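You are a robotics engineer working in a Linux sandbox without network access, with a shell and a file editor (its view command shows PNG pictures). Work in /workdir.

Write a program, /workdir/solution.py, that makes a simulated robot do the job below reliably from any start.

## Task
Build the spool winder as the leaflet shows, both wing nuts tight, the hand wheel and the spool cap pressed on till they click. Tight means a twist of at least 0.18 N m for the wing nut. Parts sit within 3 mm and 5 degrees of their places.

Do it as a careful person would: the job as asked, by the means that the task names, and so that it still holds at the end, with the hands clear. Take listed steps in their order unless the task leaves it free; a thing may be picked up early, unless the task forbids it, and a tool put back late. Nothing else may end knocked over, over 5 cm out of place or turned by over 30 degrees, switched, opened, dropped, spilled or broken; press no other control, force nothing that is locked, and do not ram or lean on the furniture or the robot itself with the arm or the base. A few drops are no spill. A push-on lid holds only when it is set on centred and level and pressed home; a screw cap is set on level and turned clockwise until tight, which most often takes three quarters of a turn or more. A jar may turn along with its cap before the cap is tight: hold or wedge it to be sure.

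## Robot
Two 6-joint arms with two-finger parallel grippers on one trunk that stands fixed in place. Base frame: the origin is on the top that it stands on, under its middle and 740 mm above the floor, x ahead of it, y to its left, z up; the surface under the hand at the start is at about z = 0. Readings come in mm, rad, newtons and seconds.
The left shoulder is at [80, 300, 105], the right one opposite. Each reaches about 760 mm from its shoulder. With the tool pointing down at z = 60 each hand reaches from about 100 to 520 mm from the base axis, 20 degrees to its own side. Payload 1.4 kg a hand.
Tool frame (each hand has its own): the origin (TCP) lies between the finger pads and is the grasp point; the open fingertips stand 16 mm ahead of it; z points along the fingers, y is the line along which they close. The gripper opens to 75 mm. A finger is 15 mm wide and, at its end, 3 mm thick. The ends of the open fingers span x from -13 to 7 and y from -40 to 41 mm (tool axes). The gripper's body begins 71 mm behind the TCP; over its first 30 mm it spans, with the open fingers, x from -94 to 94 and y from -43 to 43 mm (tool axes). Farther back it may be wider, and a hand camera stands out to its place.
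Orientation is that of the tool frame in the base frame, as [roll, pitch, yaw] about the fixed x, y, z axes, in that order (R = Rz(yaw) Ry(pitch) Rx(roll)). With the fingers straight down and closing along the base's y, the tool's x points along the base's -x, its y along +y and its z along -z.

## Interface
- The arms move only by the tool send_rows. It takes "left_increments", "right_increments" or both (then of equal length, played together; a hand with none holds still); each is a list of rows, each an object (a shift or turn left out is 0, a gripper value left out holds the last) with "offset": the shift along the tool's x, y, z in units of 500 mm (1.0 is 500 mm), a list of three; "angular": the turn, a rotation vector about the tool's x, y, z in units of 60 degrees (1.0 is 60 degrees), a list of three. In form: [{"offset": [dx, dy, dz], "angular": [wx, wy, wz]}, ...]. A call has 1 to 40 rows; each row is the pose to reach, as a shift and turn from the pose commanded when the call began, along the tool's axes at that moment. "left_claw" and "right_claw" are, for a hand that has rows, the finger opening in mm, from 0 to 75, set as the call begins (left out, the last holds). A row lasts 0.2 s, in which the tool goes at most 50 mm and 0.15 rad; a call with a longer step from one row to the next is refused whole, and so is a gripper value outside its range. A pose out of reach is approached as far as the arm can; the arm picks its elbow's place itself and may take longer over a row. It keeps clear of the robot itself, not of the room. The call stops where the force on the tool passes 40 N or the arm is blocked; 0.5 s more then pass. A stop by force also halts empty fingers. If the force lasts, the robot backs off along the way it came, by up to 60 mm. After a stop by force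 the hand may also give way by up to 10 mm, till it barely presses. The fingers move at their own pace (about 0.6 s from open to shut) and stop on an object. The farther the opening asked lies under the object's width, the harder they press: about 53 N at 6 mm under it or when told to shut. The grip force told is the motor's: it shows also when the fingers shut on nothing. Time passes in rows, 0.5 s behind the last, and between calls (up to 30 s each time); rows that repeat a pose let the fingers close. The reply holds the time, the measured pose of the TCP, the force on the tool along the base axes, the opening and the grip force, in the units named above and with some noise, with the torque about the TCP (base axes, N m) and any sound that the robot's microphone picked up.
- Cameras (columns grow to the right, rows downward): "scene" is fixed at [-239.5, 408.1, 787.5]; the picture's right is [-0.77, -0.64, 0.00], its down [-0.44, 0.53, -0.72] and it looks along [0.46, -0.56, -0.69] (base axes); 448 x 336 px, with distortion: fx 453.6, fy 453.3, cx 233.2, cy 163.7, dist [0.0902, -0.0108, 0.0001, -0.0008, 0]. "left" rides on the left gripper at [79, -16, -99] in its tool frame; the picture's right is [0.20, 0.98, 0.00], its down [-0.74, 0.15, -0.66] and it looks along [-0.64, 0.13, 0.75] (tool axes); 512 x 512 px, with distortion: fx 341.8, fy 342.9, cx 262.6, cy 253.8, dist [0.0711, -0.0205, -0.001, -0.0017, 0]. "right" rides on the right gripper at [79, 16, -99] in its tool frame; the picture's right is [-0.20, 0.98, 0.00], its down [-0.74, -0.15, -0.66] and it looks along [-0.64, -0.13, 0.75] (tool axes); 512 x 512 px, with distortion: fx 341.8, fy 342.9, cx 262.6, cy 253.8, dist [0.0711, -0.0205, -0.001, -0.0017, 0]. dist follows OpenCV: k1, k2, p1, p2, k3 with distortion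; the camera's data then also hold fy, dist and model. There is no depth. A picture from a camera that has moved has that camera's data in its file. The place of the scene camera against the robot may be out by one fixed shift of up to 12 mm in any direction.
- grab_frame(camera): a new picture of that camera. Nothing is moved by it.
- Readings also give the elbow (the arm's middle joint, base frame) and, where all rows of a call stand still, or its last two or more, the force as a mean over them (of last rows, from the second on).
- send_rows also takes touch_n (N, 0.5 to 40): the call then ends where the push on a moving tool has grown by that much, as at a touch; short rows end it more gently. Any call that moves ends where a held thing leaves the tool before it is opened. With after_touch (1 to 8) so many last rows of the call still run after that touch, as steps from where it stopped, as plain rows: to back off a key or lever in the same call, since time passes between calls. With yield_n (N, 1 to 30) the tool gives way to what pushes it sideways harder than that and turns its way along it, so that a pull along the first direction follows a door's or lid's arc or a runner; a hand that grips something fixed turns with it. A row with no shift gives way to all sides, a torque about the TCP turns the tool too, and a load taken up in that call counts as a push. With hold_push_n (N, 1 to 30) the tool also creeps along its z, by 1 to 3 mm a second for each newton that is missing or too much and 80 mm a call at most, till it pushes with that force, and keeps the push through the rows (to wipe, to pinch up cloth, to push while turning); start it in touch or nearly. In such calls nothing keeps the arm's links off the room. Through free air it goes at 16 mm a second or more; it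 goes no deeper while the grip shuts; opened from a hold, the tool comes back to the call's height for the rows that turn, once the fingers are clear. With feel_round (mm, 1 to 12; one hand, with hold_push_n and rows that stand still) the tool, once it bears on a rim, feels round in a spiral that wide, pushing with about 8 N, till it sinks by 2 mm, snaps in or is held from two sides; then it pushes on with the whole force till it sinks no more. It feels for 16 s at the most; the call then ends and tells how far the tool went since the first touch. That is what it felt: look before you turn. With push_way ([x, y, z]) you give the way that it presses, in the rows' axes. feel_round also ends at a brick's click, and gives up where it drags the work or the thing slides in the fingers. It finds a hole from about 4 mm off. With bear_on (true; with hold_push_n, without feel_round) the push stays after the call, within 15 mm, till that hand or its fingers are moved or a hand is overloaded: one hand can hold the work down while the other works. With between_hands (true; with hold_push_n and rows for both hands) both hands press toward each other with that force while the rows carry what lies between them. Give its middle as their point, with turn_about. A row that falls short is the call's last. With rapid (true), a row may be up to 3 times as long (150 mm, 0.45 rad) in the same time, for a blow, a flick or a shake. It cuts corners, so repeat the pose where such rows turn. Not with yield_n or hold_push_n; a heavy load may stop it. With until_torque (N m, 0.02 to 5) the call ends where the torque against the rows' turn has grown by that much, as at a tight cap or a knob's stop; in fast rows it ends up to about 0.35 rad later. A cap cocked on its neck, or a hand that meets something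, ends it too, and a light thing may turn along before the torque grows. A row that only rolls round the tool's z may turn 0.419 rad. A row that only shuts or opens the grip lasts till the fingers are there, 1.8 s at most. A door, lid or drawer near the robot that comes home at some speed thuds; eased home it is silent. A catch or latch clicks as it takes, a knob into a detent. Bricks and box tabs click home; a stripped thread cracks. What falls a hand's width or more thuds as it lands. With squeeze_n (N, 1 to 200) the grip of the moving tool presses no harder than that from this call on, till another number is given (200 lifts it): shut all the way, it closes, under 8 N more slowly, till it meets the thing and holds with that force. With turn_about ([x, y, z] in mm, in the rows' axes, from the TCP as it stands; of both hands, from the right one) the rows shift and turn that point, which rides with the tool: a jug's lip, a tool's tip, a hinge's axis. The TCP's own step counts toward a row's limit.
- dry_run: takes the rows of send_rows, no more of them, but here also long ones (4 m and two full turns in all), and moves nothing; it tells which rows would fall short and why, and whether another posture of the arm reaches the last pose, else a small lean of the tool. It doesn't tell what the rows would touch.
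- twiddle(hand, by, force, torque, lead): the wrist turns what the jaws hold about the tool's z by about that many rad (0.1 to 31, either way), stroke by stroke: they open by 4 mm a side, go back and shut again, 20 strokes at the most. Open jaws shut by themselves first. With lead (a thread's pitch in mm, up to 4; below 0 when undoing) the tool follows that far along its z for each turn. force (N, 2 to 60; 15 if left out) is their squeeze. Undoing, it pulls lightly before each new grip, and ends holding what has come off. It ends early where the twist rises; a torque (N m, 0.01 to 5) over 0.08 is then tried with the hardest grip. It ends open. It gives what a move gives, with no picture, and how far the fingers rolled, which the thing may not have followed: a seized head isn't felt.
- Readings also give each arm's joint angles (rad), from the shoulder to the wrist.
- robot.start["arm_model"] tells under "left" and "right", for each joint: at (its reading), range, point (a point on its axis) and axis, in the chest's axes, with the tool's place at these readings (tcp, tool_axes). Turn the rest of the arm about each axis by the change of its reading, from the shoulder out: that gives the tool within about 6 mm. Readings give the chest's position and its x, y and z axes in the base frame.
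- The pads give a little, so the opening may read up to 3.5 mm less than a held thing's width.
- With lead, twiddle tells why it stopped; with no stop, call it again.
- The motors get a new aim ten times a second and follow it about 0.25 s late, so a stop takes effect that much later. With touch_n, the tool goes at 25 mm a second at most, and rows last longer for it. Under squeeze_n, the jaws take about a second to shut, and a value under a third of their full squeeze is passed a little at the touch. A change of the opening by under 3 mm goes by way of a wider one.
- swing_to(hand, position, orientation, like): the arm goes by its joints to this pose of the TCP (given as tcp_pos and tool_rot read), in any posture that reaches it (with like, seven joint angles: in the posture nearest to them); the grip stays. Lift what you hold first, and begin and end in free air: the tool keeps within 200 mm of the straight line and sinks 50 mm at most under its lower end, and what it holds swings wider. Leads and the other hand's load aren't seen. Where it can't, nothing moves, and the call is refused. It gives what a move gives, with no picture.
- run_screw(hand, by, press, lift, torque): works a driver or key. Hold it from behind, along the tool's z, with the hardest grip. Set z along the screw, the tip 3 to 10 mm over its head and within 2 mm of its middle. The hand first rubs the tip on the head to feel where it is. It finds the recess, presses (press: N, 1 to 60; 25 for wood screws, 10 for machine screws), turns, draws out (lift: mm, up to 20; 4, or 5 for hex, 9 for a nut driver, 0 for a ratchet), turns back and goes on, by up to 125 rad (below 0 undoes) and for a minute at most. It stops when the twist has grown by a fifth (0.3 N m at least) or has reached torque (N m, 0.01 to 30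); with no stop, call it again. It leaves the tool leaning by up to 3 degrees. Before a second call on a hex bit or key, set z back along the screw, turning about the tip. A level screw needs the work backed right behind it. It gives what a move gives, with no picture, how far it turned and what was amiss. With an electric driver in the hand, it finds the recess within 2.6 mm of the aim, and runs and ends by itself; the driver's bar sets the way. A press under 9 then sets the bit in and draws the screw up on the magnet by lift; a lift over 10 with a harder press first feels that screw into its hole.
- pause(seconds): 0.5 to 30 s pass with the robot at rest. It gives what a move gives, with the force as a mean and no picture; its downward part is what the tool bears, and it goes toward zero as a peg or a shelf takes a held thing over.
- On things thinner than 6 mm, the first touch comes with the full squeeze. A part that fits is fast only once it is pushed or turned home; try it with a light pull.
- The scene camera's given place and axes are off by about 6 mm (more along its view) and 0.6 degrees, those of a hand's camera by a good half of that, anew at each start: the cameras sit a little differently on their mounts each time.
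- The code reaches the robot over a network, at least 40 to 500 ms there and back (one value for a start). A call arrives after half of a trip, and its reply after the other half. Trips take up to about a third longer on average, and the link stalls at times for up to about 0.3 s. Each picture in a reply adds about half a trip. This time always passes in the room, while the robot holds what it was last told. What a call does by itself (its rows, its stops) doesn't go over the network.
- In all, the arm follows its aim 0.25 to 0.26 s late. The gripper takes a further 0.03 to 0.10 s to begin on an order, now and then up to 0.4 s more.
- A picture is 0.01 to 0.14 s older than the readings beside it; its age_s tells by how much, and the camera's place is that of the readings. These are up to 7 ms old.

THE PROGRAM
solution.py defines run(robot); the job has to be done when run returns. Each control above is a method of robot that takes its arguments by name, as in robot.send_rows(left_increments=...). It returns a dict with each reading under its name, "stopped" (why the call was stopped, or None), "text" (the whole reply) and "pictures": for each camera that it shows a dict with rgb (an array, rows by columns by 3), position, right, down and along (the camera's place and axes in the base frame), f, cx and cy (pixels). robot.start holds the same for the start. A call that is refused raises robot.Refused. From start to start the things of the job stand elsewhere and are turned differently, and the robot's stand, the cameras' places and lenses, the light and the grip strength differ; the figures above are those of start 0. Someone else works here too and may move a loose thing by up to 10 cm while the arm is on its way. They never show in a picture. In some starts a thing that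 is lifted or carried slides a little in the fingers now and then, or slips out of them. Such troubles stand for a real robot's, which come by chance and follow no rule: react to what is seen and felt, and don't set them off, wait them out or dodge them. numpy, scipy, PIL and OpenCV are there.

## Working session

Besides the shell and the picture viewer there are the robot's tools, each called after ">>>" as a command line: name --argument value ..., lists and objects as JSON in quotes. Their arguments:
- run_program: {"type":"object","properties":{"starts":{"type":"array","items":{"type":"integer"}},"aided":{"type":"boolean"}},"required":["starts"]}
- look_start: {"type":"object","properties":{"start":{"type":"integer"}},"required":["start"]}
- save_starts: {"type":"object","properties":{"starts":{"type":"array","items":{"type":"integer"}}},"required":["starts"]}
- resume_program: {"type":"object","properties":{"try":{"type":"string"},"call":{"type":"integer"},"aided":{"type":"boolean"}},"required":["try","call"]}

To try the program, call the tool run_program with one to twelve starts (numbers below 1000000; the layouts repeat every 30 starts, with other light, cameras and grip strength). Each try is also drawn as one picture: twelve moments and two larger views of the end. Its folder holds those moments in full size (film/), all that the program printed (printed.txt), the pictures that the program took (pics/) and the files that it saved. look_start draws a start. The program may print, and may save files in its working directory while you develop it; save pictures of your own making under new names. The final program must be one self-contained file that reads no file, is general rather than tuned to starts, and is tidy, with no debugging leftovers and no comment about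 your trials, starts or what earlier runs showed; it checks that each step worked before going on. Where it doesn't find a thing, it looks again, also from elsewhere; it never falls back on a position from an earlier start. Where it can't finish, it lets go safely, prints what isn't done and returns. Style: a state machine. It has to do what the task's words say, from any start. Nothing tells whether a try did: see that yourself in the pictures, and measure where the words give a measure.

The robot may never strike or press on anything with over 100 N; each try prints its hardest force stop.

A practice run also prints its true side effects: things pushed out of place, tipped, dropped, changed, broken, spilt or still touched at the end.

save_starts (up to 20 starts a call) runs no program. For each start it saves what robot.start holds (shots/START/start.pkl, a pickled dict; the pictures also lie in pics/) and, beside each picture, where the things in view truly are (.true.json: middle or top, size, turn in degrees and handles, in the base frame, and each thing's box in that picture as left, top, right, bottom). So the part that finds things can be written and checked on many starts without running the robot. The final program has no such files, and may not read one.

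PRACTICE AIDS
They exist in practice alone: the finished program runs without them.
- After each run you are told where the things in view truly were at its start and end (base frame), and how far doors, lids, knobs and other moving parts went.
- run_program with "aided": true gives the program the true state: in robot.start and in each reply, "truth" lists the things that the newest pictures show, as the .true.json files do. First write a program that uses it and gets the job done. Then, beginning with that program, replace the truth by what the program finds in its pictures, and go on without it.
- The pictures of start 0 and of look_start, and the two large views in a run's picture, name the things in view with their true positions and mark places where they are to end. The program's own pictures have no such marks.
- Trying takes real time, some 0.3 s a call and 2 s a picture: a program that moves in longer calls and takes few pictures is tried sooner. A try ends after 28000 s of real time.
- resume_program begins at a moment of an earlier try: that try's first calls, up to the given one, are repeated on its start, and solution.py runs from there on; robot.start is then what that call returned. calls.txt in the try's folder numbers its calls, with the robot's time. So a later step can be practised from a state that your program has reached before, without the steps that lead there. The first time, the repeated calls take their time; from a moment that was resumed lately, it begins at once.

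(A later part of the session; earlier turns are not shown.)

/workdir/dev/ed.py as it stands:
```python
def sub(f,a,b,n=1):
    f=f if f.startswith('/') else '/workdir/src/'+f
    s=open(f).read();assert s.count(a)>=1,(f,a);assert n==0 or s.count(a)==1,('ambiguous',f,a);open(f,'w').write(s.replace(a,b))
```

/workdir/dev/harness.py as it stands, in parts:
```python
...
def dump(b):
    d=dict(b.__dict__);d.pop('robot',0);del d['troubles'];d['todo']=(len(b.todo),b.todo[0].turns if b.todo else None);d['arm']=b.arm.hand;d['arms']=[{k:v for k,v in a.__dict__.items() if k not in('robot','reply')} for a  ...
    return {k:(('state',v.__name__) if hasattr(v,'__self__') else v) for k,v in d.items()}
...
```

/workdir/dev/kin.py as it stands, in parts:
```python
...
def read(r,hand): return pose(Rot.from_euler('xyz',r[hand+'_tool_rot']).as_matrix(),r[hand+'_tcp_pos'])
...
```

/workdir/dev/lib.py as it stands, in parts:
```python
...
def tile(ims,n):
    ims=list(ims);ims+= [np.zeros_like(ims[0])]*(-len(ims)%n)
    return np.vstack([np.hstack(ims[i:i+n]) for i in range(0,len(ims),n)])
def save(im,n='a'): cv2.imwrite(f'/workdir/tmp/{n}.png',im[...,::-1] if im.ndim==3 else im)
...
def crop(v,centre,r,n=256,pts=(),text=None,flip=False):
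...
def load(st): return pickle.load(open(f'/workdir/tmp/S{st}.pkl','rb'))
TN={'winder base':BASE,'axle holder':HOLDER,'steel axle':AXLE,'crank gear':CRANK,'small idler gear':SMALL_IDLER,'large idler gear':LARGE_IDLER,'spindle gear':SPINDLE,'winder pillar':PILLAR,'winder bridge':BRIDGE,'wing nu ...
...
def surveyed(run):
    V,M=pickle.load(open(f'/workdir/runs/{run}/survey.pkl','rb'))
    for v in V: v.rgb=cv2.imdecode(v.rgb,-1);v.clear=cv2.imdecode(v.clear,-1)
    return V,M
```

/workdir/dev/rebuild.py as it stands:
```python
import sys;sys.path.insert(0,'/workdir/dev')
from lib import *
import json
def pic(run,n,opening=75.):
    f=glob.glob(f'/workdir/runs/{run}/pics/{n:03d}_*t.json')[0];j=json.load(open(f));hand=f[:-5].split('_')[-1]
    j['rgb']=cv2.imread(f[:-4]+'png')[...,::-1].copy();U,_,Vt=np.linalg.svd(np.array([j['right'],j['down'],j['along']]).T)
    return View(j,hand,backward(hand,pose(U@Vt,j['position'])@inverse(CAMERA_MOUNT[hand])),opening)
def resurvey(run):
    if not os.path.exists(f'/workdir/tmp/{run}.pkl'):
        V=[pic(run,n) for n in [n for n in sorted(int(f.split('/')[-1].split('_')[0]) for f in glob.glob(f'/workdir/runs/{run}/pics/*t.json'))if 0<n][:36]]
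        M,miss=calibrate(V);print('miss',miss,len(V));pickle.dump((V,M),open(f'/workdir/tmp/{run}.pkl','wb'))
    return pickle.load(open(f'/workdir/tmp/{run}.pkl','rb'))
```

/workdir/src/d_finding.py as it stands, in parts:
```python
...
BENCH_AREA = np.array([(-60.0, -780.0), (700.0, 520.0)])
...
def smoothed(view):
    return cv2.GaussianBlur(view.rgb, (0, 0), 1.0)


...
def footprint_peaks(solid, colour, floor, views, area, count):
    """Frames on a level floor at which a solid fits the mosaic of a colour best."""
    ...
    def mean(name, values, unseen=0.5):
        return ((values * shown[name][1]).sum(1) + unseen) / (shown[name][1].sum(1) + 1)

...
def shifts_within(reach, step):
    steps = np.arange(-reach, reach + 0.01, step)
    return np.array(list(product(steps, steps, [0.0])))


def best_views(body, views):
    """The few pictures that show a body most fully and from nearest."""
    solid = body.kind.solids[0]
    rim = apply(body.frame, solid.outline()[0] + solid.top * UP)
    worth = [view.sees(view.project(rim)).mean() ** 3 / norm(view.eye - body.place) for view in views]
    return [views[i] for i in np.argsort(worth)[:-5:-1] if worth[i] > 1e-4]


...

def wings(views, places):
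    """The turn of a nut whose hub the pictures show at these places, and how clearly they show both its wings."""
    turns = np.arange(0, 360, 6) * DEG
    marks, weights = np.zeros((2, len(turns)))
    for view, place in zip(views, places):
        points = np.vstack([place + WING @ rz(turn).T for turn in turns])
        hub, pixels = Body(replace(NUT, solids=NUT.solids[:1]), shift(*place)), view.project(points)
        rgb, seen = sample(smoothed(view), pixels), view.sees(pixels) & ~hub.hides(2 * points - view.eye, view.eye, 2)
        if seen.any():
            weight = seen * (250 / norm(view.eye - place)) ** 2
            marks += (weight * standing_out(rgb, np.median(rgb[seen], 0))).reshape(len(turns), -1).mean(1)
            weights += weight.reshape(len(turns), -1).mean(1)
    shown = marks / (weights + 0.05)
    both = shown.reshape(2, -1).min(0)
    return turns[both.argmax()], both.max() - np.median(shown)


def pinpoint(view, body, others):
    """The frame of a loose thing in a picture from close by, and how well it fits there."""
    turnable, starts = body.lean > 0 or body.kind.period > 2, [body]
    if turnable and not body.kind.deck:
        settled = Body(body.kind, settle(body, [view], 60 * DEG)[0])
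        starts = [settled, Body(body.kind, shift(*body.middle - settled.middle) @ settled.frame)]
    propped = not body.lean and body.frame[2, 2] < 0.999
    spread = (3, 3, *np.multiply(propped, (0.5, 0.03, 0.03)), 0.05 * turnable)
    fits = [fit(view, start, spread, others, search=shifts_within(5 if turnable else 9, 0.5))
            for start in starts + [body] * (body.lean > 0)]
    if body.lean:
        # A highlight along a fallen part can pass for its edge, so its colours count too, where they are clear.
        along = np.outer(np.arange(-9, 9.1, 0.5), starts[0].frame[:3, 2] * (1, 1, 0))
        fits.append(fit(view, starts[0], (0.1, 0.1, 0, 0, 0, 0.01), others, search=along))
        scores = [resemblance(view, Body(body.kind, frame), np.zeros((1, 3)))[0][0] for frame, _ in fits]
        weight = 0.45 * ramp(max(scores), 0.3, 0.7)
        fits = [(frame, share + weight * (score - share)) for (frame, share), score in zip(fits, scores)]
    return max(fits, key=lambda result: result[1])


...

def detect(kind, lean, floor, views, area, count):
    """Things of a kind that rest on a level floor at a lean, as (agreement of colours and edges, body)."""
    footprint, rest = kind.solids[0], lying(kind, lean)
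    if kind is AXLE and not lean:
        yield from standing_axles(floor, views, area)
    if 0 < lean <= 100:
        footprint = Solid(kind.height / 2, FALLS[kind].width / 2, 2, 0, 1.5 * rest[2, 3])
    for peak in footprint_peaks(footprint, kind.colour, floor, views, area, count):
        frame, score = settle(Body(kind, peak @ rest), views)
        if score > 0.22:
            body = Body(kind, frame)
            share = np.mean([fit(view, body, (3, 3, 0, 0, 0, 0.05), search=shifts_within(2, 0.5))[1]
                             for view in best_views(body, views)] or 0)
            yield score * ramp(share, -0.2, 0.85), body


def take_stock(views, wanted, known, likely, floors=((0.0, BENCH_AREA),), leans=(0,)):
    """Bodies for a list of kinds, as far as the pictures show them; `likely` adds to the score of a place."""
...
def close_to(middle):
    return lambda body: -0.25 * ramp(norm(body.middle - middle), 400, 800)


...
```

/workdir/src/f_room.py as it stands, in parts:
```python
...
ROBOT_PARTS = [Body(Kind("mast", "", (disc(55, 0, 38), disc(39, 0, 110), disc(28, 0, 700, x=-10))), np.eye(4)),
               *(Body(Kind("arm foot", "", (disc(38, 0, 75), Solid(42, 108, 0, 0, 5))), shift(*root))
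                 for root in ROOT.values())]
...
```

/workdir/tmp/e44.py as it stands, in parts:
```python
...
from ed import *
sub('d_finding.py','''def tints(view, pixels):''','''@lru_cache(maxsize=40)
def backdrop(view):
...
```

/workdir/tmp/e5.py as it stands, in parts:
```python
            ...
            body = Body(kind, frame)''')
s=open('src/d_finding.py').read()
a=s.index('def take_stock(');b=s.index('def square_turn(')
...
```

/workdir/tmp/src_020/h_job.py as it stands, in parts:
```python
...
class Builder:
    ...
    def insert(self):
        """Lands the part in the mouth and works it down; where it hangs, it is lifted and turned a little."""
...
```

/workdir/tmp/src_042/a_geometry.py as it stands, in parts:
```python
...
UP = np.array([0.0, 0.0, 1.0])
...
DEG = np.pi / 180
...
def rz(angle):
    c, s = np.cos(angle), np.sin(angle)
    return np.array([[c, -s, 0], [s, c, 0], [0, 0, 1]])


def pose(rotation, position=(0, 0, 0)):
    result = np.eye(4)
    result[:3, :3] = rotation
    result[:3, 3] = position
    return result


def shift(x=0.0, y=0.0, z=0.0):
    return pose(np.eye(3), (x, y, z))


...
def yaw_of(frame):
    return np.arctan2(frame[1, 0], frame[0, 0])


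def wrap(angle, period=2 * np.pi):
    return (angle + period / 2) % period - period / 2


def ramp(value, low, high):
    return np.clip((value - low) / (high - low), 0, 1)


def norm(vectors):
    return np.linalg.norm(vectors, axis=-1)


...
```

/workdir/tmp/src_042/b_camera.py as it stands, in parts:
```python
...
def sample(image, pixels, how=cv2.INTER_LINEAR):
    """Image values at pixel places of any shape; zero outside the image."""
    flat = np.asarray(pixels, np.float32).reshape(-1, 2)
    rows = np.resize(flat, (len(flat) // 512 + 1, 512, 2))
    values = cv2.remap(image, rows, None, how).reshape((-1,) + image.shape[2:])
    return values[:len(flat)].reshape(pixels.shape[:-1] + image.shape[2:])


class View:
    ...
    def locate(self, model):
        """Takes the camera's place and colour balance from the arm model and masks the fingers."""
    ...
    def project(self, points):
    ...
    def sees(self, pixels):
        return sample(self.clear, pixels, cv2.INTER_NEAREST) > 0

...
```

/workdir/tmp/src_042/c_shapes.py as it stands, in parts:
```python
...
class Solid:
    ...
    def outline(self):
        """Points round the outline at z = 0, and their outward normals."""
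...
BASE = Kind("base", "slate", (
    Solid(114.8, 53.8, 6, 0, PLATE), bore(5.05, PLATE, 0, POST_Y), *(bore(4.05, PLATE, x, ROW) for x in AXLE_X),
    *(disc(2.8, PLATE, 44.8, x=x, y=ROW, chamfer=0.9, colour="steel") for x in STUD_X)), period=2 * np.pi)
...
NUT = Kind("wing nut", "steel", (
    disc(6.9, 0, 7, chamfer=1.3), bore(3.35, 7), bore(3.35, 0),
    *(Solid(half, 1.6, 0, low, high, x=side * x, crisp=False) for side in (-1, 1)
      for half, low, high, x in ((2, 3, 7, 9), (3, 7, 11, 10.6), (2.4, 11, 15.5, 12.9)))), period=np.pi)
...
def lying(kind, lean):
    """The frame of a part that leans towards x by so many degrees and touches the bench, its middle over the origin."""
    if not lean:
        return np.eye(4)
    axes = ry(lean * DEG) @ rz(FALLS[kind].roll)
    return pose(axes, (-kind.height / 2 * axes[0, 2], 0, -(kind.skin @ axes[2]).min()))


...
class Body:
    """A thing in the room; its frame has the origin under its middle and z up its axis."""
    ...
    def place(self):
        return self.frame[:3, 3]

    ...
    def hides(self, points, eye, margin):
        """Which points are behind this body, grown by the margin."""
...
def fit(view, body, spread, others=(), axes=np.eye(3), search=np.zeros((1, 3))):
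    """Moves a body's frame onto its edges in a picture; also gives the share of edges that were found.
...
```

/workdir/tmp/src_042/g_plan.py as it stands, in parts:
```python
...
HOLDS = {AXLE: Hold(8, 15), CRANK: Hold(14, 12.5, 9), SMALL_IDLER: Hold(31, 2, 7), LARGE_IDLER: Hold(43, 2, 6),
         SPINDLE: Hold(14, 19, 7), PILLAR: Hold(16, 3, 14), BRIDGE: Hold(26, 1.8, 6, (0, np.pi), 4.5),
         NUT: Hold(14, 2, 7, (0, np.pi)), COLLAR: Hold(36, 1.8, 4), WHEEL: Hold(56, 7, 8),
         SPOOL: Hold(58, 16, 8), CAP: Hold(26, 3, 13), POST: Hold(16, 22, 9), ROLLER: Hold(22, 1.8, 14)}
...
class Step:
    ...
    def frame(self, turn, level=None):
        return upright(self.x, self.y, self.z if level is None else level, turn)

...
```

```bash
cd /workdir; cat > tmp/e45.py <<'E'
import sys;sys.path.insert(0,'/workdir/dev')
from ed import *
sub('d_finding.py','''def pinpoint(view, body, others):''','''def hollowness(view, places):
    """For each place of a nut: by what share its bore is darker in a picture than most of its rim."""
    rings = np.multiply.outer((0.22, 0.72), NUT.solids[0].outline()[0][::2]) + 7 * UP
    pixels = view.project(places[:, None, None] + rings)
    light = sample(smoothed(view), pixels)[..., 2] + 5.0
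    return view.sees(pixels).all((1, 2)) * (1 - light[:, 0].mean(1) / np.percentile(light[:, 1], 25, 1)).clip(0)


def pinpoint(view, body, others):''')
E
python3 tmp/e45.py
cat > tmp/r7.py <<'E'
import sys;sys.path.insert(0,'/workdir/dev')
from rebuild import *
T={}
for f in glob.glob('tmp/st_*.pkl'):
    T[int(f.split('start')[1][:-4])%30]=pickle.load(open(f,'rb'))
runs='042_start33005 042_start51003 041_start30026 041_start24006 041_start31018 041_start29005 040_start176 040_start160 040_start155 040_start153 039_start126 039_start143 039_start136 037_start12016 037_start9023 037_start10027 039_start139 039_start130 039_start125 038_start92 038_start90 037_start3011'.split()
o=[]
for run in runs[int(sys.argv[1])::2]:
    t=time.time();V,M=resurvey(run) if run[:3] in('037','041','042') else surveyed(run)
    S=T[int(run.split('start')[1])%30];nuts=[f[:2,3] for n,f,*_ in S if n=='wing nut']
    rows=[]
    for i,p in enumerate(footprint_peaks(NUT.solids[0],'shiny',0,V,BENCH_AREA,30)):
        b=Body(NUT,p);vs=best_views(b,V)
        if not vs: continue
        P=b.place+shifts_within(10,1);h=sum(hollowness(v,P) for v in vs);b.frame=shift(*P[h.argmax()]);vs=best_views(b,V)
        if not vs: continue
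        fits=[fit(v,b,(3,3,0,0,0,0),search=shifts_within(2,.5)) for v in vs]
        pl=np.array([f[:3,3] for f,_ in fits]);turn,w=wings(vs,pl)
        dark=[hollowness(v,q+shifts_within(1,.5)).max() for v,q in zip(vs,pl)]
        rows.append((min(norm(n-p[:2,3]) for n in nuts)<14,i,*b.place[:2],len(vs),w,np.mean([s for _,s in fits]),np.mean(dark),np.median(norm(pl-np.median(pl,0))),turn/DEG))
        if rows[-1][0] or rows[-1][7]>0.2:
            ims=[crop(v,b.middle,26*342/norm(v.eye-b.middle),120,text='%s %.2f'%(run[9:],w)) for v in vs];ims+=[ims[0]*0]*(4-len(ims))
            o.append((run,rows[-1],np.hstack(ims)))
    rows=np.array(rows,float)
    print(run,round(time.time()-t));print(rows[rows[:,0]>0][:,1:]);F=rows[(rows[:,0]==0)&(rows[:,7]>0.2)];print(F[np.argsort(-F[:,5]*F[:,6])[:3]][:,1:],flush=True)
pickle.dump(o,open(f'tmp/r7_{sys.argv[1]}.pkl','wb'))
E
(timeout 100 python3 tmp/r7.py 0 > tmp/o1 2>&1 & timeout 100 python3 tmp/r7.py 1 > tmp/o2 2>&1; wait); cat tmp/o1 tmp/o2 | tr -s ' '; cat > tmp/r8.py <<'E'
import sys;sys.path.insert(0,'/workdir/dev')
from lib import *
o=sum((pickle.load(open(f'tmp/r7_{i}.pkl','rb')) for i in (0,1)),[])
t=sorted([x for x in o if x[1][0]],key=lambda x:x[1][5])[:12];f=sorted([x for x in o if not x[1][0]],key=lambda x:-x[1][5])[:9]
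save(tile([x[2] for x in t+f],3))
E
python3 tmp/r8.py
```

```text
042_start33005 3
[[ 3. 214.5 230.5 4. 0.31 0.67 0.49 0.28 174. ]
 [ 6. 141.5 136.5 4. 0.65 0.69 0.38 0.58 78. ]]
[[ 2. 50.5 -270. 1. 0.49 0.45 0.3 0. 6. ]
 [ 25. 332.5 -595.5 4. 0.16 0.41 0.27 1.11 0. ]
 [ 19. 403. 340.5 4. 0.05 0.5 0.53 1.41 108. ]]
041_start30026 3
[[ 3. 167. -29. 4. 0.46 0.7 0.6 0.36 138. ]
 [ 5. 399.5 -200.5 4. 0.22 0.71 0.41 0.19 114. ]]
[[ 20. 95. 295. 2. 0.47 0.47 0.34 1.82 96. ]
 [ 4. 53. -270. 1. 0.47 0.41 0.34 0. 12. ]
 [ 24. 475. -275. 4. 0.49 0.35 0.48 0.9 84. ]]
041_start31018 3
[[ 2. 168. 239. 4. 0.68 0.73 0.57 0.27 24. ]
 [ 4. 233.5 71. 4. 0.7 0.75 0.63 0.18 60. ]]
[[ 10. 52. -271.5 1. 0.25 0.47 0.33 0. 6. ]
 [ 29. 335.5 -545.5 4. 0.06 0.58 0.24 1.01 96. ]
 [ 11. 401.5 390. 4. 0.04 0.46 0.45 1.37 126. ]]
040_start176 3
[[ 4. 166. -29. 4. 0.43 0.7 0.59 0.19 138. ]
 [ 8. 400. -200.5 4. 0.13 0.65 0.46 0.65 114. ]]
[[ 28. 474. -275. 4. 0.65 0.36 0.49 0.47 84. ]
 [ 10. 51. -270. 1. 0.45 0.48 0.28 0. 12. ]
 [ 26. 63.5 360. 1. 0.14 0.6 0.36 0. 72. ]]
040_start155 3
[[ 3. 142.5 135.5 4. 0.73 0.77 0.49 0.28 72. ]
 [ 4. 215. 231. 4. 0.52 0.67 0.68 0.07 174. ]]
[[ 25. 333. -595. 4. 0.29 0.47 0.3 0.56 174. ]
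 [ 11. 377. 270.5 4. 0.07 0.48 0.44 1.38 132. ]
 [ 0. 114. -590. 3. 0. 0.78 0.51 0.29 24. ]]
039_start126 3
[[ 5. 358.5 -9. 4. 0.2 0.71 0.56 0.11 120. ]
 [ 7. 467.5 -185.5 4. 0.04 0.73 0.33 0.29 102. ]]
[[ 1. 52. -270. 1. 0.13 0.39 0.3 0. 0. ]
 [ 2. 249. -263. 4. 0.07 0.46 0.41 2.8 54. ]
 [ 26. 337. 30. 4. 0.01 0.46 0.36 2.36 18. ]]
039_start136 3
[[ 3. 420.5 19. 4. 0.35 0.82 0.59 0.14 168. ]
 [ 6. 126. 50.5 4. 0.48 0.7 0.66 0.15 42. ]]
[[ 8. 451.5 -364. 4. 0.21 0.41 0.42 2.35 90. ]
 [ 12. 58.5 -362.5 1. 0.14 0.44 0.28 0. 108. ]
 [ 10. 402.5 189. 4. 0.12 0.51 0.29 1.38 42. ]]
037_start9023 2
[[ 7. 431.5 116. 4. 0.18 0.71 0.47 0.71 60. ]
 [ 9. 454. -59.5 4. 0.47 0.64 0.63 0.11 156. ]]
[[ 13. 93.5 -299.5 1. 0.34 0.42 0.32 0. 108. ]
 [ 23. 55.5 -347. 1. 0.35 0.33 0.22 0. 102. ]
 [ 20. 441. -482. 3. 0.14 0.53 0.39 1.37 6. ]]
039_start139 3
[[ 2. 279.5 192.5 4. 0.66 0.68 0.62 0.17 162. ]
 [ 3. 194. 77. 4. 0.79 0.79 0.61 0.27 96. ]]
[[ 6. 51. -270. 1. 0.4 0.46 0.33 0. 6. ]
 [ 12. 56. -365. 1. 0.1 0.4 0.22 0. 18. ]
 [ 0. 115. -540. 4. 0.04 0.74 0.51 0.41 12. ]]
039_start125 2
[[ 2. 215. 230. 4. 0.6 0.7 0.67 0.16 174. ]
 [ 7. 143. 136. 4. 0.76 0.71 0.45 0.34 72. ]]
[[ 4. 52. -270. 1. 0.19 0.43 0.27 0. 6. ]
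 [ 25. 403. 339.5 4. 0.09 0.55 0.59 1.82 84. ]
 [ 0. 114. -589.5 3. 0.03 0.73 0.32 0.16 0. ]]
038_start90 3
[[ 5. 414.5 110.5 4. 0.08 0.69 0.52 0.32 150. ]
 [ 7. 422.5 63. 4. 0.44 0.65 0.56 0.19 36. ]]
[[ 2. 51.5 -269. 1. 0.3 0.58 0.3 0. 0. ]
 [ 6. 430.5 224. 4. 0.02 0.59 0.43 1.99 60. ]
 [ 0. 115. -638.5 3. 0.01 0.75 0.4 0.46 114. ]]
042_start51003 3
[[ 1. 83.5 -8.5 2. 0.38 0.75 0.77 0.27 18. ]
 [ 6. 346.5 125.5 4. 0.45 0.74 0.62 0.32 0. ]]
[[ 8. 401.5 189. 4. 0.16 0.53 0.29 1.12 36. ]
 [ 3. 53. -271. 1. 0.21 0.4 0.33 0. 168. ]
 [ 29. 433.5 -310. 4. 0.11 0.36 0.67 0.31 36. ]]
041_start24006 3
[[ 1. 358. -9.5 4. 0.18 0.74 0.54 0.3 114. ]
 [ 23. 466.5 -186. 4. 0.18 0.7 0.34 0.37 84. ]]
[[ 29. -7.5 9. 1. 0.44 0.58 0.31 0. 168. ]
 [ 8. 375. -600. 1. 0.31 0.55 0.43 0. 60. ]
 [ 5. 50.5 -269. 1. 0.28 0.5 0.32 0. 0. ]]
041_start29005 3
[[ 3. 108.5 -74. 4. 0.78 0.8 0.39 0.36 54. ]
 [ 6. 389.5 223. 4. 0.07 0.71 0.44 0.32 90. ]]
[[ 11. 49.5 -269. 1. 0.46 0.58 0.31 0. 0. ]
 [ 1. 392.5 -366.5 4. 0.32 0.41 0.32 1.19 120. ]
 [ 4. 156.5 -57. 4. 0.04 0.52 0.31 1.66 60. ]]
040_start160 3
[[ 6. 414. 259. 4. 0.16 0.74 0.56 0.24 126. ]
 [ 14. 421.5 183.5 4. 0.16 0.77 0.45 0.29 36. ]]
[[ 4. 52. -270. 1. 0.33 0.47 0.26 0. 0. ]
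 [ 23. 535.5 -339. 4. 0.33 0.44 0.24 0.96 144. ]
 [ 1. 124.5 -650. 3. 0.12 0.82 0.46 0.51 66. ]]
040_start153 3
[[ 1. 82.5 -7. 2. 0.4 0.82 0.77 0.27 18. ]
 [ 4. 346.5 126.5 4. 0.41 0.77 0.54 0.16 12. ]]
[[ 18. 54.5 -365.5 1. 0.18 0.33 0.2 0. 102. ]
 [ 13. 401.5 188.5 4. 0.1 0.51 0.2 1.31 30. ]
 [ 12. 93.5 -301. 2. 0.11 0.43 0.25 1.32 120. ]]
039_start143 3
[[ 5. 431.5 117. 4. 0.33 0.68 0.47 0.5 66. ]
 [ 9. 454. -58.5 4. 0.42 0.75 0.63 0.21 162. ]]
[[ 11. 402.5 189.5 4. 0.14 0.52 0.44 0.96 120. ]
 [ 6. 112.5 -48.5 4. 0.01 0.58 0.35 1.73 54. ]
 [ 3. 418. -336.5 4. 0. 0.34 0.67 0.25 30. ]]
037_start12016 3
[[ 2. 420.5 20. 4. 0.26 0.78 0.55 0.24 174. ]
 [ 4. 125.5 50. 4. 0.43 0.71 0.62 0.26 36. ]]
[[ 12. 59.5 -360.5 1. 0.17 0.44 0.25 0. 120. ]
 [ 11. 53.5 367.5 1. 0.14 0.45 0.25 0. 162. ]
 [ 23. 452.5 -364. 4. 0.02 0.44 0.53 0.81 54. ]]
037_start10027 3
[[ 4. 370.5 188.5 4. 0.68 0.8 0.57 0.17 30. ]
 [ 5. 306.5 200.5 4. 0.71 0.7 0.63 0.3 48. ]]
[[ 3. 50.5 -270. 1. 0.31 0.45 0.35 0. 6. ]
 [ 16. 425.5 -130. 4. 0.12 0.54 0.6 1.5 108. ]
 [ 24. 53. -366. 1. 0.09 0.37 0.27 0. 120. ]]
039_start130 3
[[ 6. 415. 259. 4. 0.21 0.72 0.61 0.24 126. ]
 [ 11. 421.5 183.5 4. 0.21 0.73 0.5 0.33 42. ]]
[[ 4. 52. -270. 1. 0.45 0.42 0.29 0. 6. ]
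 [ 15. 54.5 368.5 1. 0.06 0.3 0.27 0. 60. ]
 [ 3. 293.5 -593.5 3. 0.04 0.26 0.25 0.75 60. ]]
038_start92 4
[[ 1. 339.5 152. 4. 0.56 0.73 0.68 0.37 144. ]
 [ 2. 454. -77. 4. 0.37 0.72 0.63 0.23 156. ]]
[[ 20. 50. -270. 1. 0.42 0.53 0.26 0. 12. ]
 [ 24. 51.5 -331. 1. 0.49 0.42 0.38 0. 120. ]
 [ 5. 402.5 189. 4. 0.15 0.62 0.35 1.69 48. ]]
037_start3011 3
[[ 3. 320. 111.5 4. 0.78 0.73 0.63 0.21 72. ]
 [ 6. 145. 105.5 4. 0.07 0.7 0.48 0.28 0. ]]
[[ 23. 47.5 -327.5 1. 0.47 0.38 0.35 0. 120. ]
 [ 9. 319. -517.5 4. 0.27 0.4 0.43 0.56 114. ]
 [ 7. 49.5 -269.5 1. 0.33 0.3 0.3 0. 6. ]]
```

View /workdir/tmp/a.png

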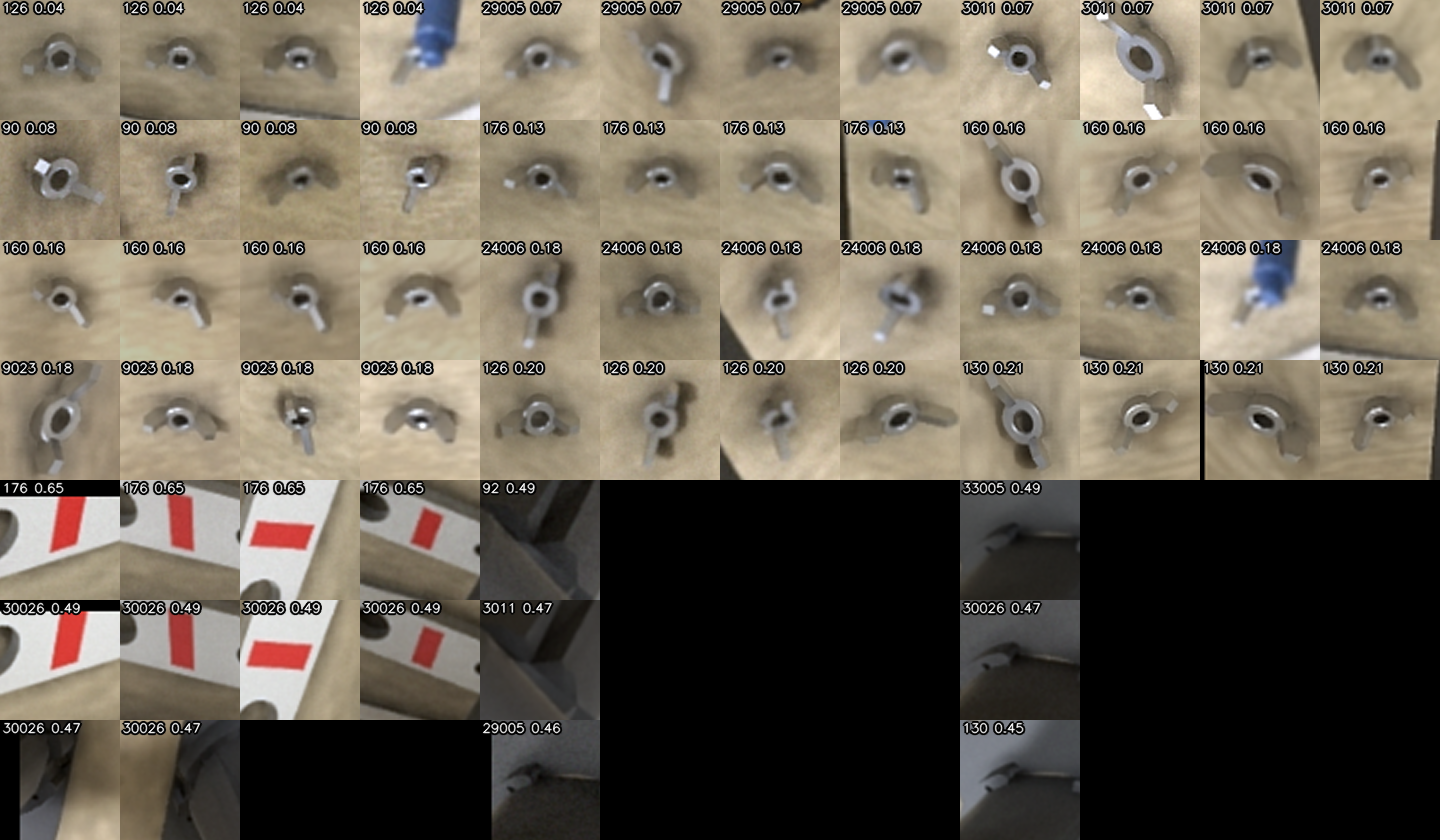

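```bash
cd /workdir; cat > tmp/r9.py <<'E'
import sys;sys.path.insert(0,'/workdir/dev')
from rebuild import *
o=pickle.load(open(f'tmp/r7_{sys.argv[1]}.pkl','rb'));D=[];last=None
for run,row,_ in o:
    if row[0] or row[6]>0.6:
        if run!=last: V,M=resurvey(run) if run[:3] in('037','041','042') else surveyed(run);last=run
        b=Body(NUT,shift(row[2],row[3],0));vs=best_views(b,V)
        D.append((run,bool(row[0]),row,vs,np.array([fit(v,b,(3,3,0,0,0,0),search=shifts_within(2,.5))[0][:3,3] for v in vs])))
if sys.argv[1]=='0':
    for run in sorted(d.split('/')[-1] for d in glob.glob('runs/038_start*')+glob.glob('runs/039_start*')):
        for f in sorted(glob.glob(f'/workdir/runs/{run}/k/*.pkl')):
            v,tag,step,B,n,*tr=pickle.load(open(f,'rb'))
            if tag=='approach' and B[0].kind.name=='wing nut' and B[0].frame[2,2]>.99:
                v.rgb=cv2.imdecode(v.rgb,-1);v.clear=cv2.imdecode(v.clear,-1);b=Body(NUT,B[0].frame);s=fit(v,b,(1,1,0,0,0,0))[1]
                if s>.42: D.append((run+' close',True,(0,0,0,0,1,0,s,hollowness(v,b.place+shifts_within(1,.5)).max(),0,yaw_of(b.frame)/DEG%180),[v],b.place[None]))
else:
    for run,p in (('042_start51003',(118,-742)),('042_start33005',(112,-591))):
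        V,M=resurvey(run)
        for f in sorted(glob.glob(f'runs/{run}/pics/*t.json')):
            j=json.load(open(f));q=np.array(j['position'])+128*np.array(j['along'])
            if norm(q[:2]-p)<25 and q[2]<80:
                v=pic(run,int(f.split('/')[-1].split('_')[0]),HOLDS[NUT].wide);v.locate(M[v.hand]);fr,s=pinpoint(v,Body(NUT,shift(*p,0)),[])
                D.append((run+' close',False,(0,0,0,0,1,0,s,0,0,0),[v],fr[None,:3,3]))
pickle.dump(D,open(f'tmp/r9_{sys.argv[1]}.pkl','wb'))
E
(timeout 100 python3 tmp/r9.py 0 & timeout 100 python3 tmp/r9.py 1; wait)
cat > tmp/r10.py <<'E'
import sys;sys.path.insert(0,'/workdir/dev')
from lib import *
D=sum((pickle.load(open(f'tmp/r9_{i}.pkl','rb')) for i in (0,1)),[])
def wings2(views,places,W,k,lo,hi,agg):
    turns = np.arange(0, 360, 6) * DEG
    marks, weights = np.zeros((2, len(turns)))
    for view, place in zip(views, places):
        points = np.array([place + W @ rz(turn).T for turn in turns]);pixels=view.project(points)
        hub = Body(replace(NUT, solids=NUT.solids[:1]), shift(*place))
        seen = view.sees(pixels) & ~hub.hides(2 * points.reshape(-1,3) - view.eye, view.eye, 2).reshape(len(turns),-1)
        L=np.log(sample(smoothed(view),pixels)+5.)
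        d=L[:,:k,None]-L[:,None,k:]
        c=ramp(np.hypot(d[...,1],2*(d[...,2]-d[...,0])).max(1),lo,hi)
        w=seen[:,k:]*seen[:,:k].all(1,keepdims=True)*(250 / norm(view.eye - place)) ** 2
        marks+=(w*c).mean(1) if agg==0 else w.mean(1)*np.percentile(c,agg,1);weights+=w.mean(1)
    shown = marks / (weights + 0.05)
    both = shown.reshape(2, -1).min(0)
    return turns[both.argmax()], both.max() - np.median(both)
W=np.array([(12.5,0,12),(13,0,15),(19,0,19),(19,0,12),(12,0,21),(15,5,17),(15,-5,17)])
for name,f in (('old',wings),('a',lambda v,p:wings2(v,p,W,2,.04,.2,0)),('b',lambda v,p:wings2(v,p,W,2,.04,.2,25)),('c',lambda v,p:wings2(v,p,W,2,.06,.16,25)),('d',lambda v,p:wings2(v,p,W,2,.06,.16,50))):
    R=[f(d[3],d[4]) for d in D]
    for close in (0,1):
        t=sorted(r[1] for r,d in zip(R,D) if d[1] and ('close' in d[0])==close);F=sorted(r[1] for r,d in zip(R,D) if not d[1] and ('close' in d[0])==close)[::-1]
        print(name,close,len(t),np.array(t[:8]),round(np.median(t),2),'| false',len(F),np.array(F[:7]))
    print('   yaw',np.sort([abs(wrap(r[0]/DEG-d[2][9],180)) for r,d in zip(R,D) if d[1] and 'close' in d[0]])[::-1][:8])
print([(round(d[2][6],2)) for d in D if 'close' in d[0] and not d[1]],np.sort([d[2][6] for d in D if 'close' in d[0] and d[1]])[:8])
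E
python3 tmp/r10.py
```

```text
old 0 44 [0.04 0.07 0.07 0.08 0.13 0.16 0.16 0.18] 0.42 | false 30 [0.15 0.12 0.06 0.04 0.03 0.03 0.02]
old 1 8 [0.   0.01 0.08 0.1  0.17 0.81 0.84 0.87] 0.13 | false 2 [0.03 0.01]
   yaw [66. 58. 50. 29. 27.  3.  3.  1.]
a 0 44 [0.53 0.55 0.56 0.61 0.62 0.62 0.62 0.62] 0.67 | false 30 [0.47 0.38 0.31 0.28 0.26 0.24 0.22]
a 1 8 [0.25 0.28 0.44 0.44 0.47 0.49 0.53 0.54] 0.45 | false 2 [0.37 0.2 ]
   yaw [72. 64. 55. 52. 33. 25. 21. 21.]
b 0 44 [0.66 0.7  0.73 0.73 0.73 0.74 0.75 0.75] 0.81 | false 30 [0.62 0.5  0.44 0.43 0.36 0.27 0.24]
b 1 8 [0.19 0.19 0.23 0.3  0.31 0.35 0.36 0.49] 0.3 | false 2 [0.34 0.16]
   yaw [87. 79. 78. 65. 64. 52. 45. 45.]
c 0 44 [0.67 0.72 0.73 0.74 0.74 0.74 0.75 0.76] 0.85 | false 30 [0.65 0.63 0.6  0.46 0.42 0.37 0.26]
c 1 8 [0.1  0.11 0.17 0.3  0.35 0.37 0.39 0.65] 0.32 | false 2 [0.35 0.06]
   yaw [87. 79. 78. 65. 64. 52. 45. 45.]
d 0 44 [0.55 0.57 0.57 0.58 0.58 0.59 0.59 0.59] 0.7 | false 30 [0.59 0.55 0.44 0.41 0.38 0.35 0.33]
d 1 8 [0.3  0.4  0.57 0.64 0.66 0.68 0.97 0.98] 0.65 | false 2 [0.47 0.16]
   yaw [66. 65. 64. 61. 58. 33. 27. 21.]
[np.float64(0.59), np.float64(0.65)] [0.65 0.69 0.72 0.73 0.76 0.84 0.85 0.85]
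```

```bash
cd /workdir; cat > tmp/r11.py <<'E'
import sys;sys.path.insert(0,'/workdir/dev')
from rebuild import *
D=[]
for run in sorted(d.split('/')[-1] for d in glob.glob('runs/041_start*')+glob.glob('runs/037_start*'))[int(sys.argv[1])::2]:
    if not os.path.exists(f'tmp/st_{run}.pkl'): continue
    V,M=resurvey(run);J=[(int(f.split('/')[-1].split('_')[0]),json.load(open(f))) for f in glob.glob(f'runs/{run}/pics/*t.json')]
    for n,fr,*_ in pickle.load(open(f'tmp/st_{run}.pkl','rb')):
        if n!='wing nut': continue
        for k,j in sorted(J,key=lambda x:x[0]):
            q=np.array(j['position'])+128*np.array(j['along'])
            if k>330 and norm(q[:2]-fr[:2,3])<35 and q[2]<76:
                v=pic(run,k,HOLDS[NUT].wide);v.locate(M[v.hand]);f2,s=pinpoint(v,Body(NUT,fr),[])
                if s>.42: D.append((run+' close',True,(0,0,0,0,1,0,s,hollowness(v,f2[:3,3]+shifts_within(1,.5)).max(),0,yaw_of(f2)/DEG%180),[v],f2[None,:3,3]))
                break
pickle.dump(D,open(f'tmp/r11_{sys.argv[1]}.pkl','wb'))
E
(timeout 60 python3 tmp/r11.py 0 & timeout 60 python3 tmp/r11.py 1; wait)
sed -i "s#^D=sum.*#D=sum((pickle.load(open(f'tmp/{i}.pkl','rb')) for i in ('r9_0','r9_1','r11_0','r11_1')),[])#" tmp/r10.py
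cat >> tmp/r10.py <<'E'
ims=[]
R=[(wings2(d[3],d[4],W,2,.04,.2,25),wings(d[3],d[4]),d) for d in D]
sel=sorted([r for r in R if 'close' in r[2][0] and r[2][1]],key=lambda r:r[0][1])[:16]+[r for r in R if 'close' in r[2][0] and not r[2][1]]+sorted([r for r in R if 'close' not in r[2][0] and not r[2][1]],key=lambda r:-r[0][1])[:6]
for (t,w),(t0,w0),d in sel:
    v=d[3][0];p=d[4][0];ims.append(crop(v,p+7*UP,30*342/norm(v.eye-p),220,[v.project(p+W@rz(t).T)],text='%s %.2f %.2f s%.2f'%(d[0][9:14],w,w0,d[2][6])))
save(tile(ims,6))
E
python3 tmp/r10.py
```

```text
old 0 44 [0.04 0.07 0.07 0.08 0.13 0.16 0.16 0.18] 0.42 | false 30 [0.15 0.12 0.06 0.04 0.03 0.03 0.02]
old 1 54 [-0.    0.    0.    0.    0.    0.    0.01  0.01] 0.07 | false 2 [0.03 0.01]
   yaw [88. 87. 83. 83. 82. 82. 79. 78.]
a 0 44 [0.53 0.55 0.56 0.61 0.62 0.62 0.62 0.62] 0.67 | false 30 [0.47 0.38 0.31 0.28 0.26 0.24 0.22]
a 1 54 [0.12 0.14 0.17 0.2  0.21 0.24 0.25 0.25] 0.39 | false 2 [0.37 0.2 ]
   yaw [87. 86. 85. 84. 81. 81. 80. 78.]
b 0 44 [0.66 0.7  0.73 0.73 0.73 0.74 0.75 0.75] 0.81 | false 30 [0.62 0.5  0.44 0.43 0.36 0.27 0.24]
b 1 54 [0.05 0.08 0.11 0.12 0.15 0.16 0.16 0.16] 0.29 | false 2 [0.34 0.16]
   yaw [88. 87. 87. 87. 86. 84. 82. 81.]
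c 0 44 [0.67 0.72 0.73 0.74 0.74 0.74 0.75 0.76] 0.85 | false 30 [0.65 0.63 0.6  0.46 0.42 0.37 0.26]
c 1 54 [0.   0.   0.   0.   0.05 0.05 0.06 0.08] 0.27 | false 2 [0.35 0.06]
   yaw [88. 87. 87. 87. 86. 86. 84. 82.]
d 0 44 [0.55 0.57 0.57 0.58 0.58 0.59 0.59 0.59] 0.7 | false 30 [0.59 0.55 0.44 0.41 0.38 0.35 0.33]
d 1 54 [0.1  0.11 0.15 0.18 0.22 0.23 0.23 0.25] 0.6 | false 2 [0.47 0.16]
   yaw [87. 86. 86. 83. 81. 79. 78. 76.]
[np.float64(0.59), np.float64(0.65)] [0.47 0.54 0.55 0.57 0.6  0.62 0.62 0.63]
```

View /workdir/tmp/a.png

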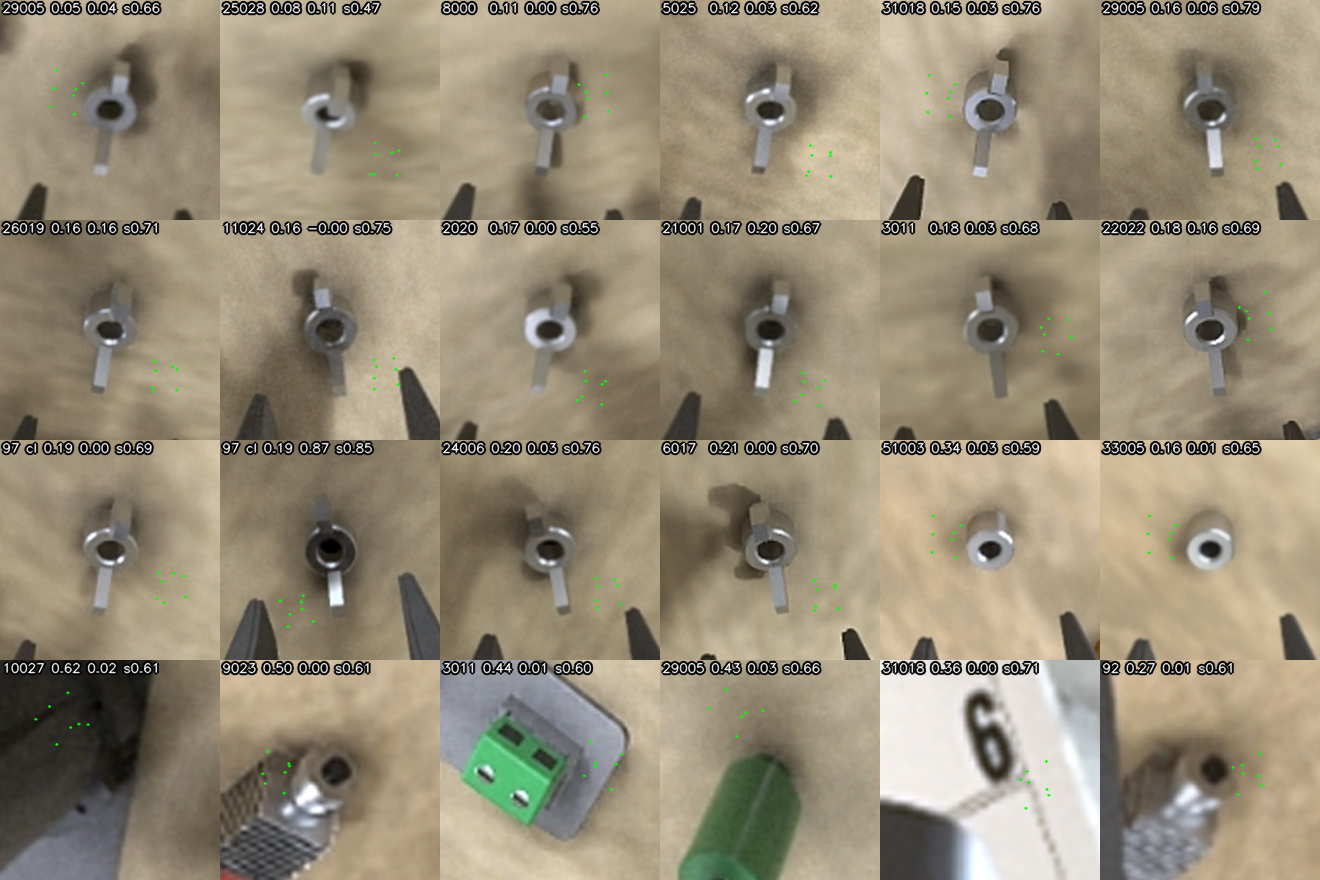

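```bash
cd /workdir; cat > tmp/e46.py <<'E'
import sys,re;sys.path.insert(0,'/workdir/dev')
from ed import *
s=open('src/d_finding.py').read()
a=s.index('def wings(views, places):');b=s.index('def hollowness(')
s=s[:a]+'''def wings(views, places):
    """The turn of a nut whose hub the pictures show at these places, and how clearly they show both its wings."""
    turns = np.arange(0, 360, 6) * DEG
    marks, weights = np.zeros((2, len(turns)))
    for view, place in zip(views, places):
        points = np.vstack([place + WING_PROBES @ rz(turn).T for turn in turns])
        pixels = view.project(points).reshape(len(turns), -1, 2)
        on_hub = Body(replace(NUT, solids=NUT.solids[:1]), shift(*place)).hides(2 * points - view.eye, view.eye, 2)
        seen, rgb = view.sees(pixels) & ~on_hub.reshape(len(turns), -1), np.log(sample(smoothed(view), pixels) + 5.0)
        red, green, blue = np.moveaxis(rgb[:, :2, None] - rgb[:, None, 2:], -1, 0)
        weight = seen[:, :2].all(1) * seen[:, 2:].mean(1) * (250 / norm(view.eye - place)) ** 2
        marks += weight * np.percentile(ramp(np.hypot(green, 2 * (blue - red)).max(1), 0.04, 0.2), 25, 1)
        weights += weight
    both = ((marks + 0.045) / (weights + 0.05)).reshape(2, -1).min(0)
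    return turns[both.argmax()], both.max() - np.median(both)


'''+s[b:]
s=re.sub(r'WING = .*\n','''# Two points on the tip of a nut's wing, and five in the air round it.
WING_PROBES = np.array([(12.5, 0, 12), (13, 0, 15), (19, 0, 19), (19, 0, 12), (12, 0, 21), (15, 5, 17), (15, -5, 17)])
''',s)
s=s.replace('''def detect(kind, lean, floor, views, area, count):
    """Things of a kind that rest on a level floor at a lean, as (agreement of colours and edges, body)."""
    footprint, rest = kind.solids[0], lying(kind, lean)
''','''def standing_nuts(views, area):
    """Like detect, for wing nuts on the bench: they mirror it, so they are known by bore, edges and wings."""
    for peak in footprint_peaks(NUT.solids[0], "shiny", 0.0, views, area, 48):
        near, places = best_views(Body(NUT, peak), views), peak[:3, 3] + shifts_within(10, 1)
        hollow = sum(hollowness(view, places) / len(near) for view in near)
        if np.max(hollow) > 0.1:
            nut = Body(NUT, shift(*places[hollow.argmax()]))
            fits = [fit(view, nut, (3, 3, 0, 0, 0, 0), search=shifts_within(2, 0.5)) for view in near]
            places, share = np.array([frame[:3, 3] for frame, _ in fits]), np.mean([share for _, share in fits])
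            turn, winged = wings(near, places)
            nut.frame = pose(rz(turn), np.median(places, 0))
            agreement = ramp(share - 0.1 * np.median(norm(places - nut.place)), 0.35, 0.65)
            yield winged * agreement * ramp(hollow.max(), 0.05, 0.3), nut


def detect(kind, lean, floor, views, area, count):
    """Things of a kind that rest on a level floor at a lean, as (agreement of colours and edges, body)."""
    footprint, rest = kind.solids[0], lying(kind, lean)
    if kind is NUT and not lean and not floor:
        yield from standing_nuts(views, area)
        return
''')
open('src/d_finding.py','w').write(s)
E
python3 tmp/e46.py
cat > tmp/r12.py <<'E'
import sys;sys.path.insert(0,'/workdir/dev')
from rebuild import *
k=int(sys.argv[1])
if k==0:
    D=[d for d in sum((pickle.load(open(f'tmp/{i}.pkl','rb')) for i in ('r9_0','r9_1','r11_0','r11_1')),[]) if 'close' in d[0]]
    R=[wings(d[3],d[4]) for d in D]
    print('close true',np.sort([r[1] for r,d in zip(R,D) if d[1]])[:12],'false',np.array([r[1] for r,d in zip(R,D) if not d[1]]),'yaw',np.sort([abs(wrap(r[0]/DEG-d[2][9],180)) for r,d in zip(R,D) if d[1]])[::-1][:12]);del D
T={}
for f in glob.glob('tmp/st_*.pkl'): T[int(f.split('start')[1][:-4])%30]=pickle.load(open(f,'rb'))
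KN={k.name:k for k in TN.values()}
runs='042_start33005 042_start51003 041_start30026 041_start24006 041_start29005 040_start176 040_start160 040_start155 039_start126 039_start143 039_start136 037_start12016 037_start9023 037_start10027 038_start92 038_start90 037_start3011 041_start22022 041_start21001 041_start20010 041_start25028 041_start26019 041_start27013 041_start28012 037_start1024 037_start2020 037_start4002 037_start6017 037_start11024 038_start108 038_start111 037_start8000'.split()
for run in runs[k::2]:
    t=time.time();V,M=resurvey(run) if run[:3] in('037','041','042') else surveyed(run)
    S=pickle.load(open(f'tmp/st_{run}.pkl','rb')) if os.path.exists(f'tmp/st_{run}.pkl') else T[int(run.split('start')[1])%30]
    nuts=[f for n,f,*_ in S if n=='wing nut'];K=[Body(KN[n],f) for n,f,*_ in S if n!='wing nut'];base=[b for b in K if b.kind is BASE][0]
    B=take_stock(V,[NUT,NUT],ROBOT_PARTS+K,close_to(base.place))
    print(run,[(round(float(b.score),2),round(float(getattr(b,'rival',0)),2),*min((round(float(norm(f[:3,3]-b.place)),1),round(wrap(yaw_of(f)-yaw_of(b.frame),np.pi)/DEG)) for f in nuts)) for b in B],round(time.time()-t),flush=True)
E
(timeout 70 python3 tmp/r12.py 0 > tmp/o1 2>&1 & timeout 70 python3 tmp/r12.py 1 > tmp/o2 2>&1; wait); cat tmp/o1 tmp/o2
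```

```text
close true [0.5  0.51 0.52 0.54 0.59 0.59 0.59 0.62 0.63 0.65 0.66 0.67] false [0.34 0.16] yaw [64.   60.   44.   36.01 33.   21.   20.   18.   17.   15.   15.   15.  ]
042_start33005 [(0.8, 0.01, 0.7, -1), (0.78, 0.01, 2.2, 1)] 2
041_start30026 [(0.82, 0.06, 0.1, -4), (0.79, 0.06, 0.9, -76)] 2
041_start29005 [(0.88, 0.1, 0.5, 5), (0.81, 0.1, 1.3, -11)] 2
040_start160 [(0.96, 0.4, 1.3, -3), (0.82, 0.4, 1.0, 1)] 2
039_start126 [(0.86, 0.03, 0.5, -6), (0.63, 0.03, 1.3, 84)] 2
039_start136 [(0.8, 0.09, 0.9, -13), (0.8, 0.09, 0.3, 3)] 2
037_start9023 [(0.83, 0.7, 0.9, 12), (0.72, 0.7, 0.2, 10)] 2
038_start92 [(0.76, 0.14, 0.3, 2), (0.74, 0.14, 0.7, 10)] 2
037_start3011 [(0.88, 0.05, 1.0, 7), (0.75, 0.05, 1.8, 0)] 2
041_start21001 [(0.89, 0.18, 1.0, -7), (0.86, 0.18, 0.4, 7)] 2
041_start25028 [(0.86, 0.31, 1.1, -3), (0.83, 0.31, 0.7, 4)] 2
041_start27013 [(0.88, 0.2, 0.2, 4), (0.7, 0.2, 1.4, -3)] 2
037_start1024 [(0.89, 0.02, 1.0, 1), (0.84, 0.02, 0.8, 3)] 2
037_start4002 [(0.8, 0.0, 0.6, -5), (0.76, 0.0, 0.4, 5)] 2
037_start11024 [(0.83, 0.21, 0.3, -8), (0.81, 0.21, 0.4, 2)] 2
038_start111 [(0.89, 0.03, 0.8, 13), (0.79, 0.03, 0.4, 9)] 3
042_start51003 [(0.76, 0.25, 1.3, 7), (0.7, 0.25, 0.4, -12)] 3
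041_start24006 [(0.77, 0.07, 0.7, 0), (0.74, 0.07, 1.9, 9)] 2
040_start176 [(0.83, 0.03, 0.7, -4), (0.74, 0.03, 1.1, -84)] 2
040_start155 [(0.88, 0.02, 0.2, 7), (0.81, 0.02, 0.6, 5)] 2
039_start143 [(0.86, 0.08, 1.3, 6), (0.73, 0.08, 0.6, 10)] 2
037_start12016 [(0.78, 0.04, 1.2, -1), (0.77, 0.04, 1.0, 10)] 2
037_start10027 [(0.87, 0.04, 0.6, -3), (0.8, 0.04, 0.2, 11)] 2
038_start90 [(0.82, 0.16, 0.7, 2), (0.71, 0.16, 0.4, 3)] 2
041_start22022 [(0.75, 0.08, 0.5, 2), (0.73, 0.08, 0.8, 10)] 2
041_start20010 [(0.84, 0.0, 1.0, 2), (0.82, 0.0, 1.0, -9)] 2
041_start26019 [(0.85, 0.11, 0.5, 5), (0.82, 0.11, 0.6, 7)] 2
041_start28012 [(0.93, 0.06, 0.5, -8), (0.78, 0.06, 0.9, -10)] 2
037_start2020 [(0.94, 0.03, 2.1, 4), (0.87, 0.03, 0.9, 1)] 3
037_start6017 [(0.92, 0.03, 0.5, 4), (0.9, 0.03, 0.6, 11)] 2
038_start108 [(0.92, 0.11, 0.6, 0), (0.71, 0.11, 0.2, -3)] 3
037_start8000 [(0.95, 0.02, 0.6, 9), (0.86, 0.02, 0.7, 3)] 2
```

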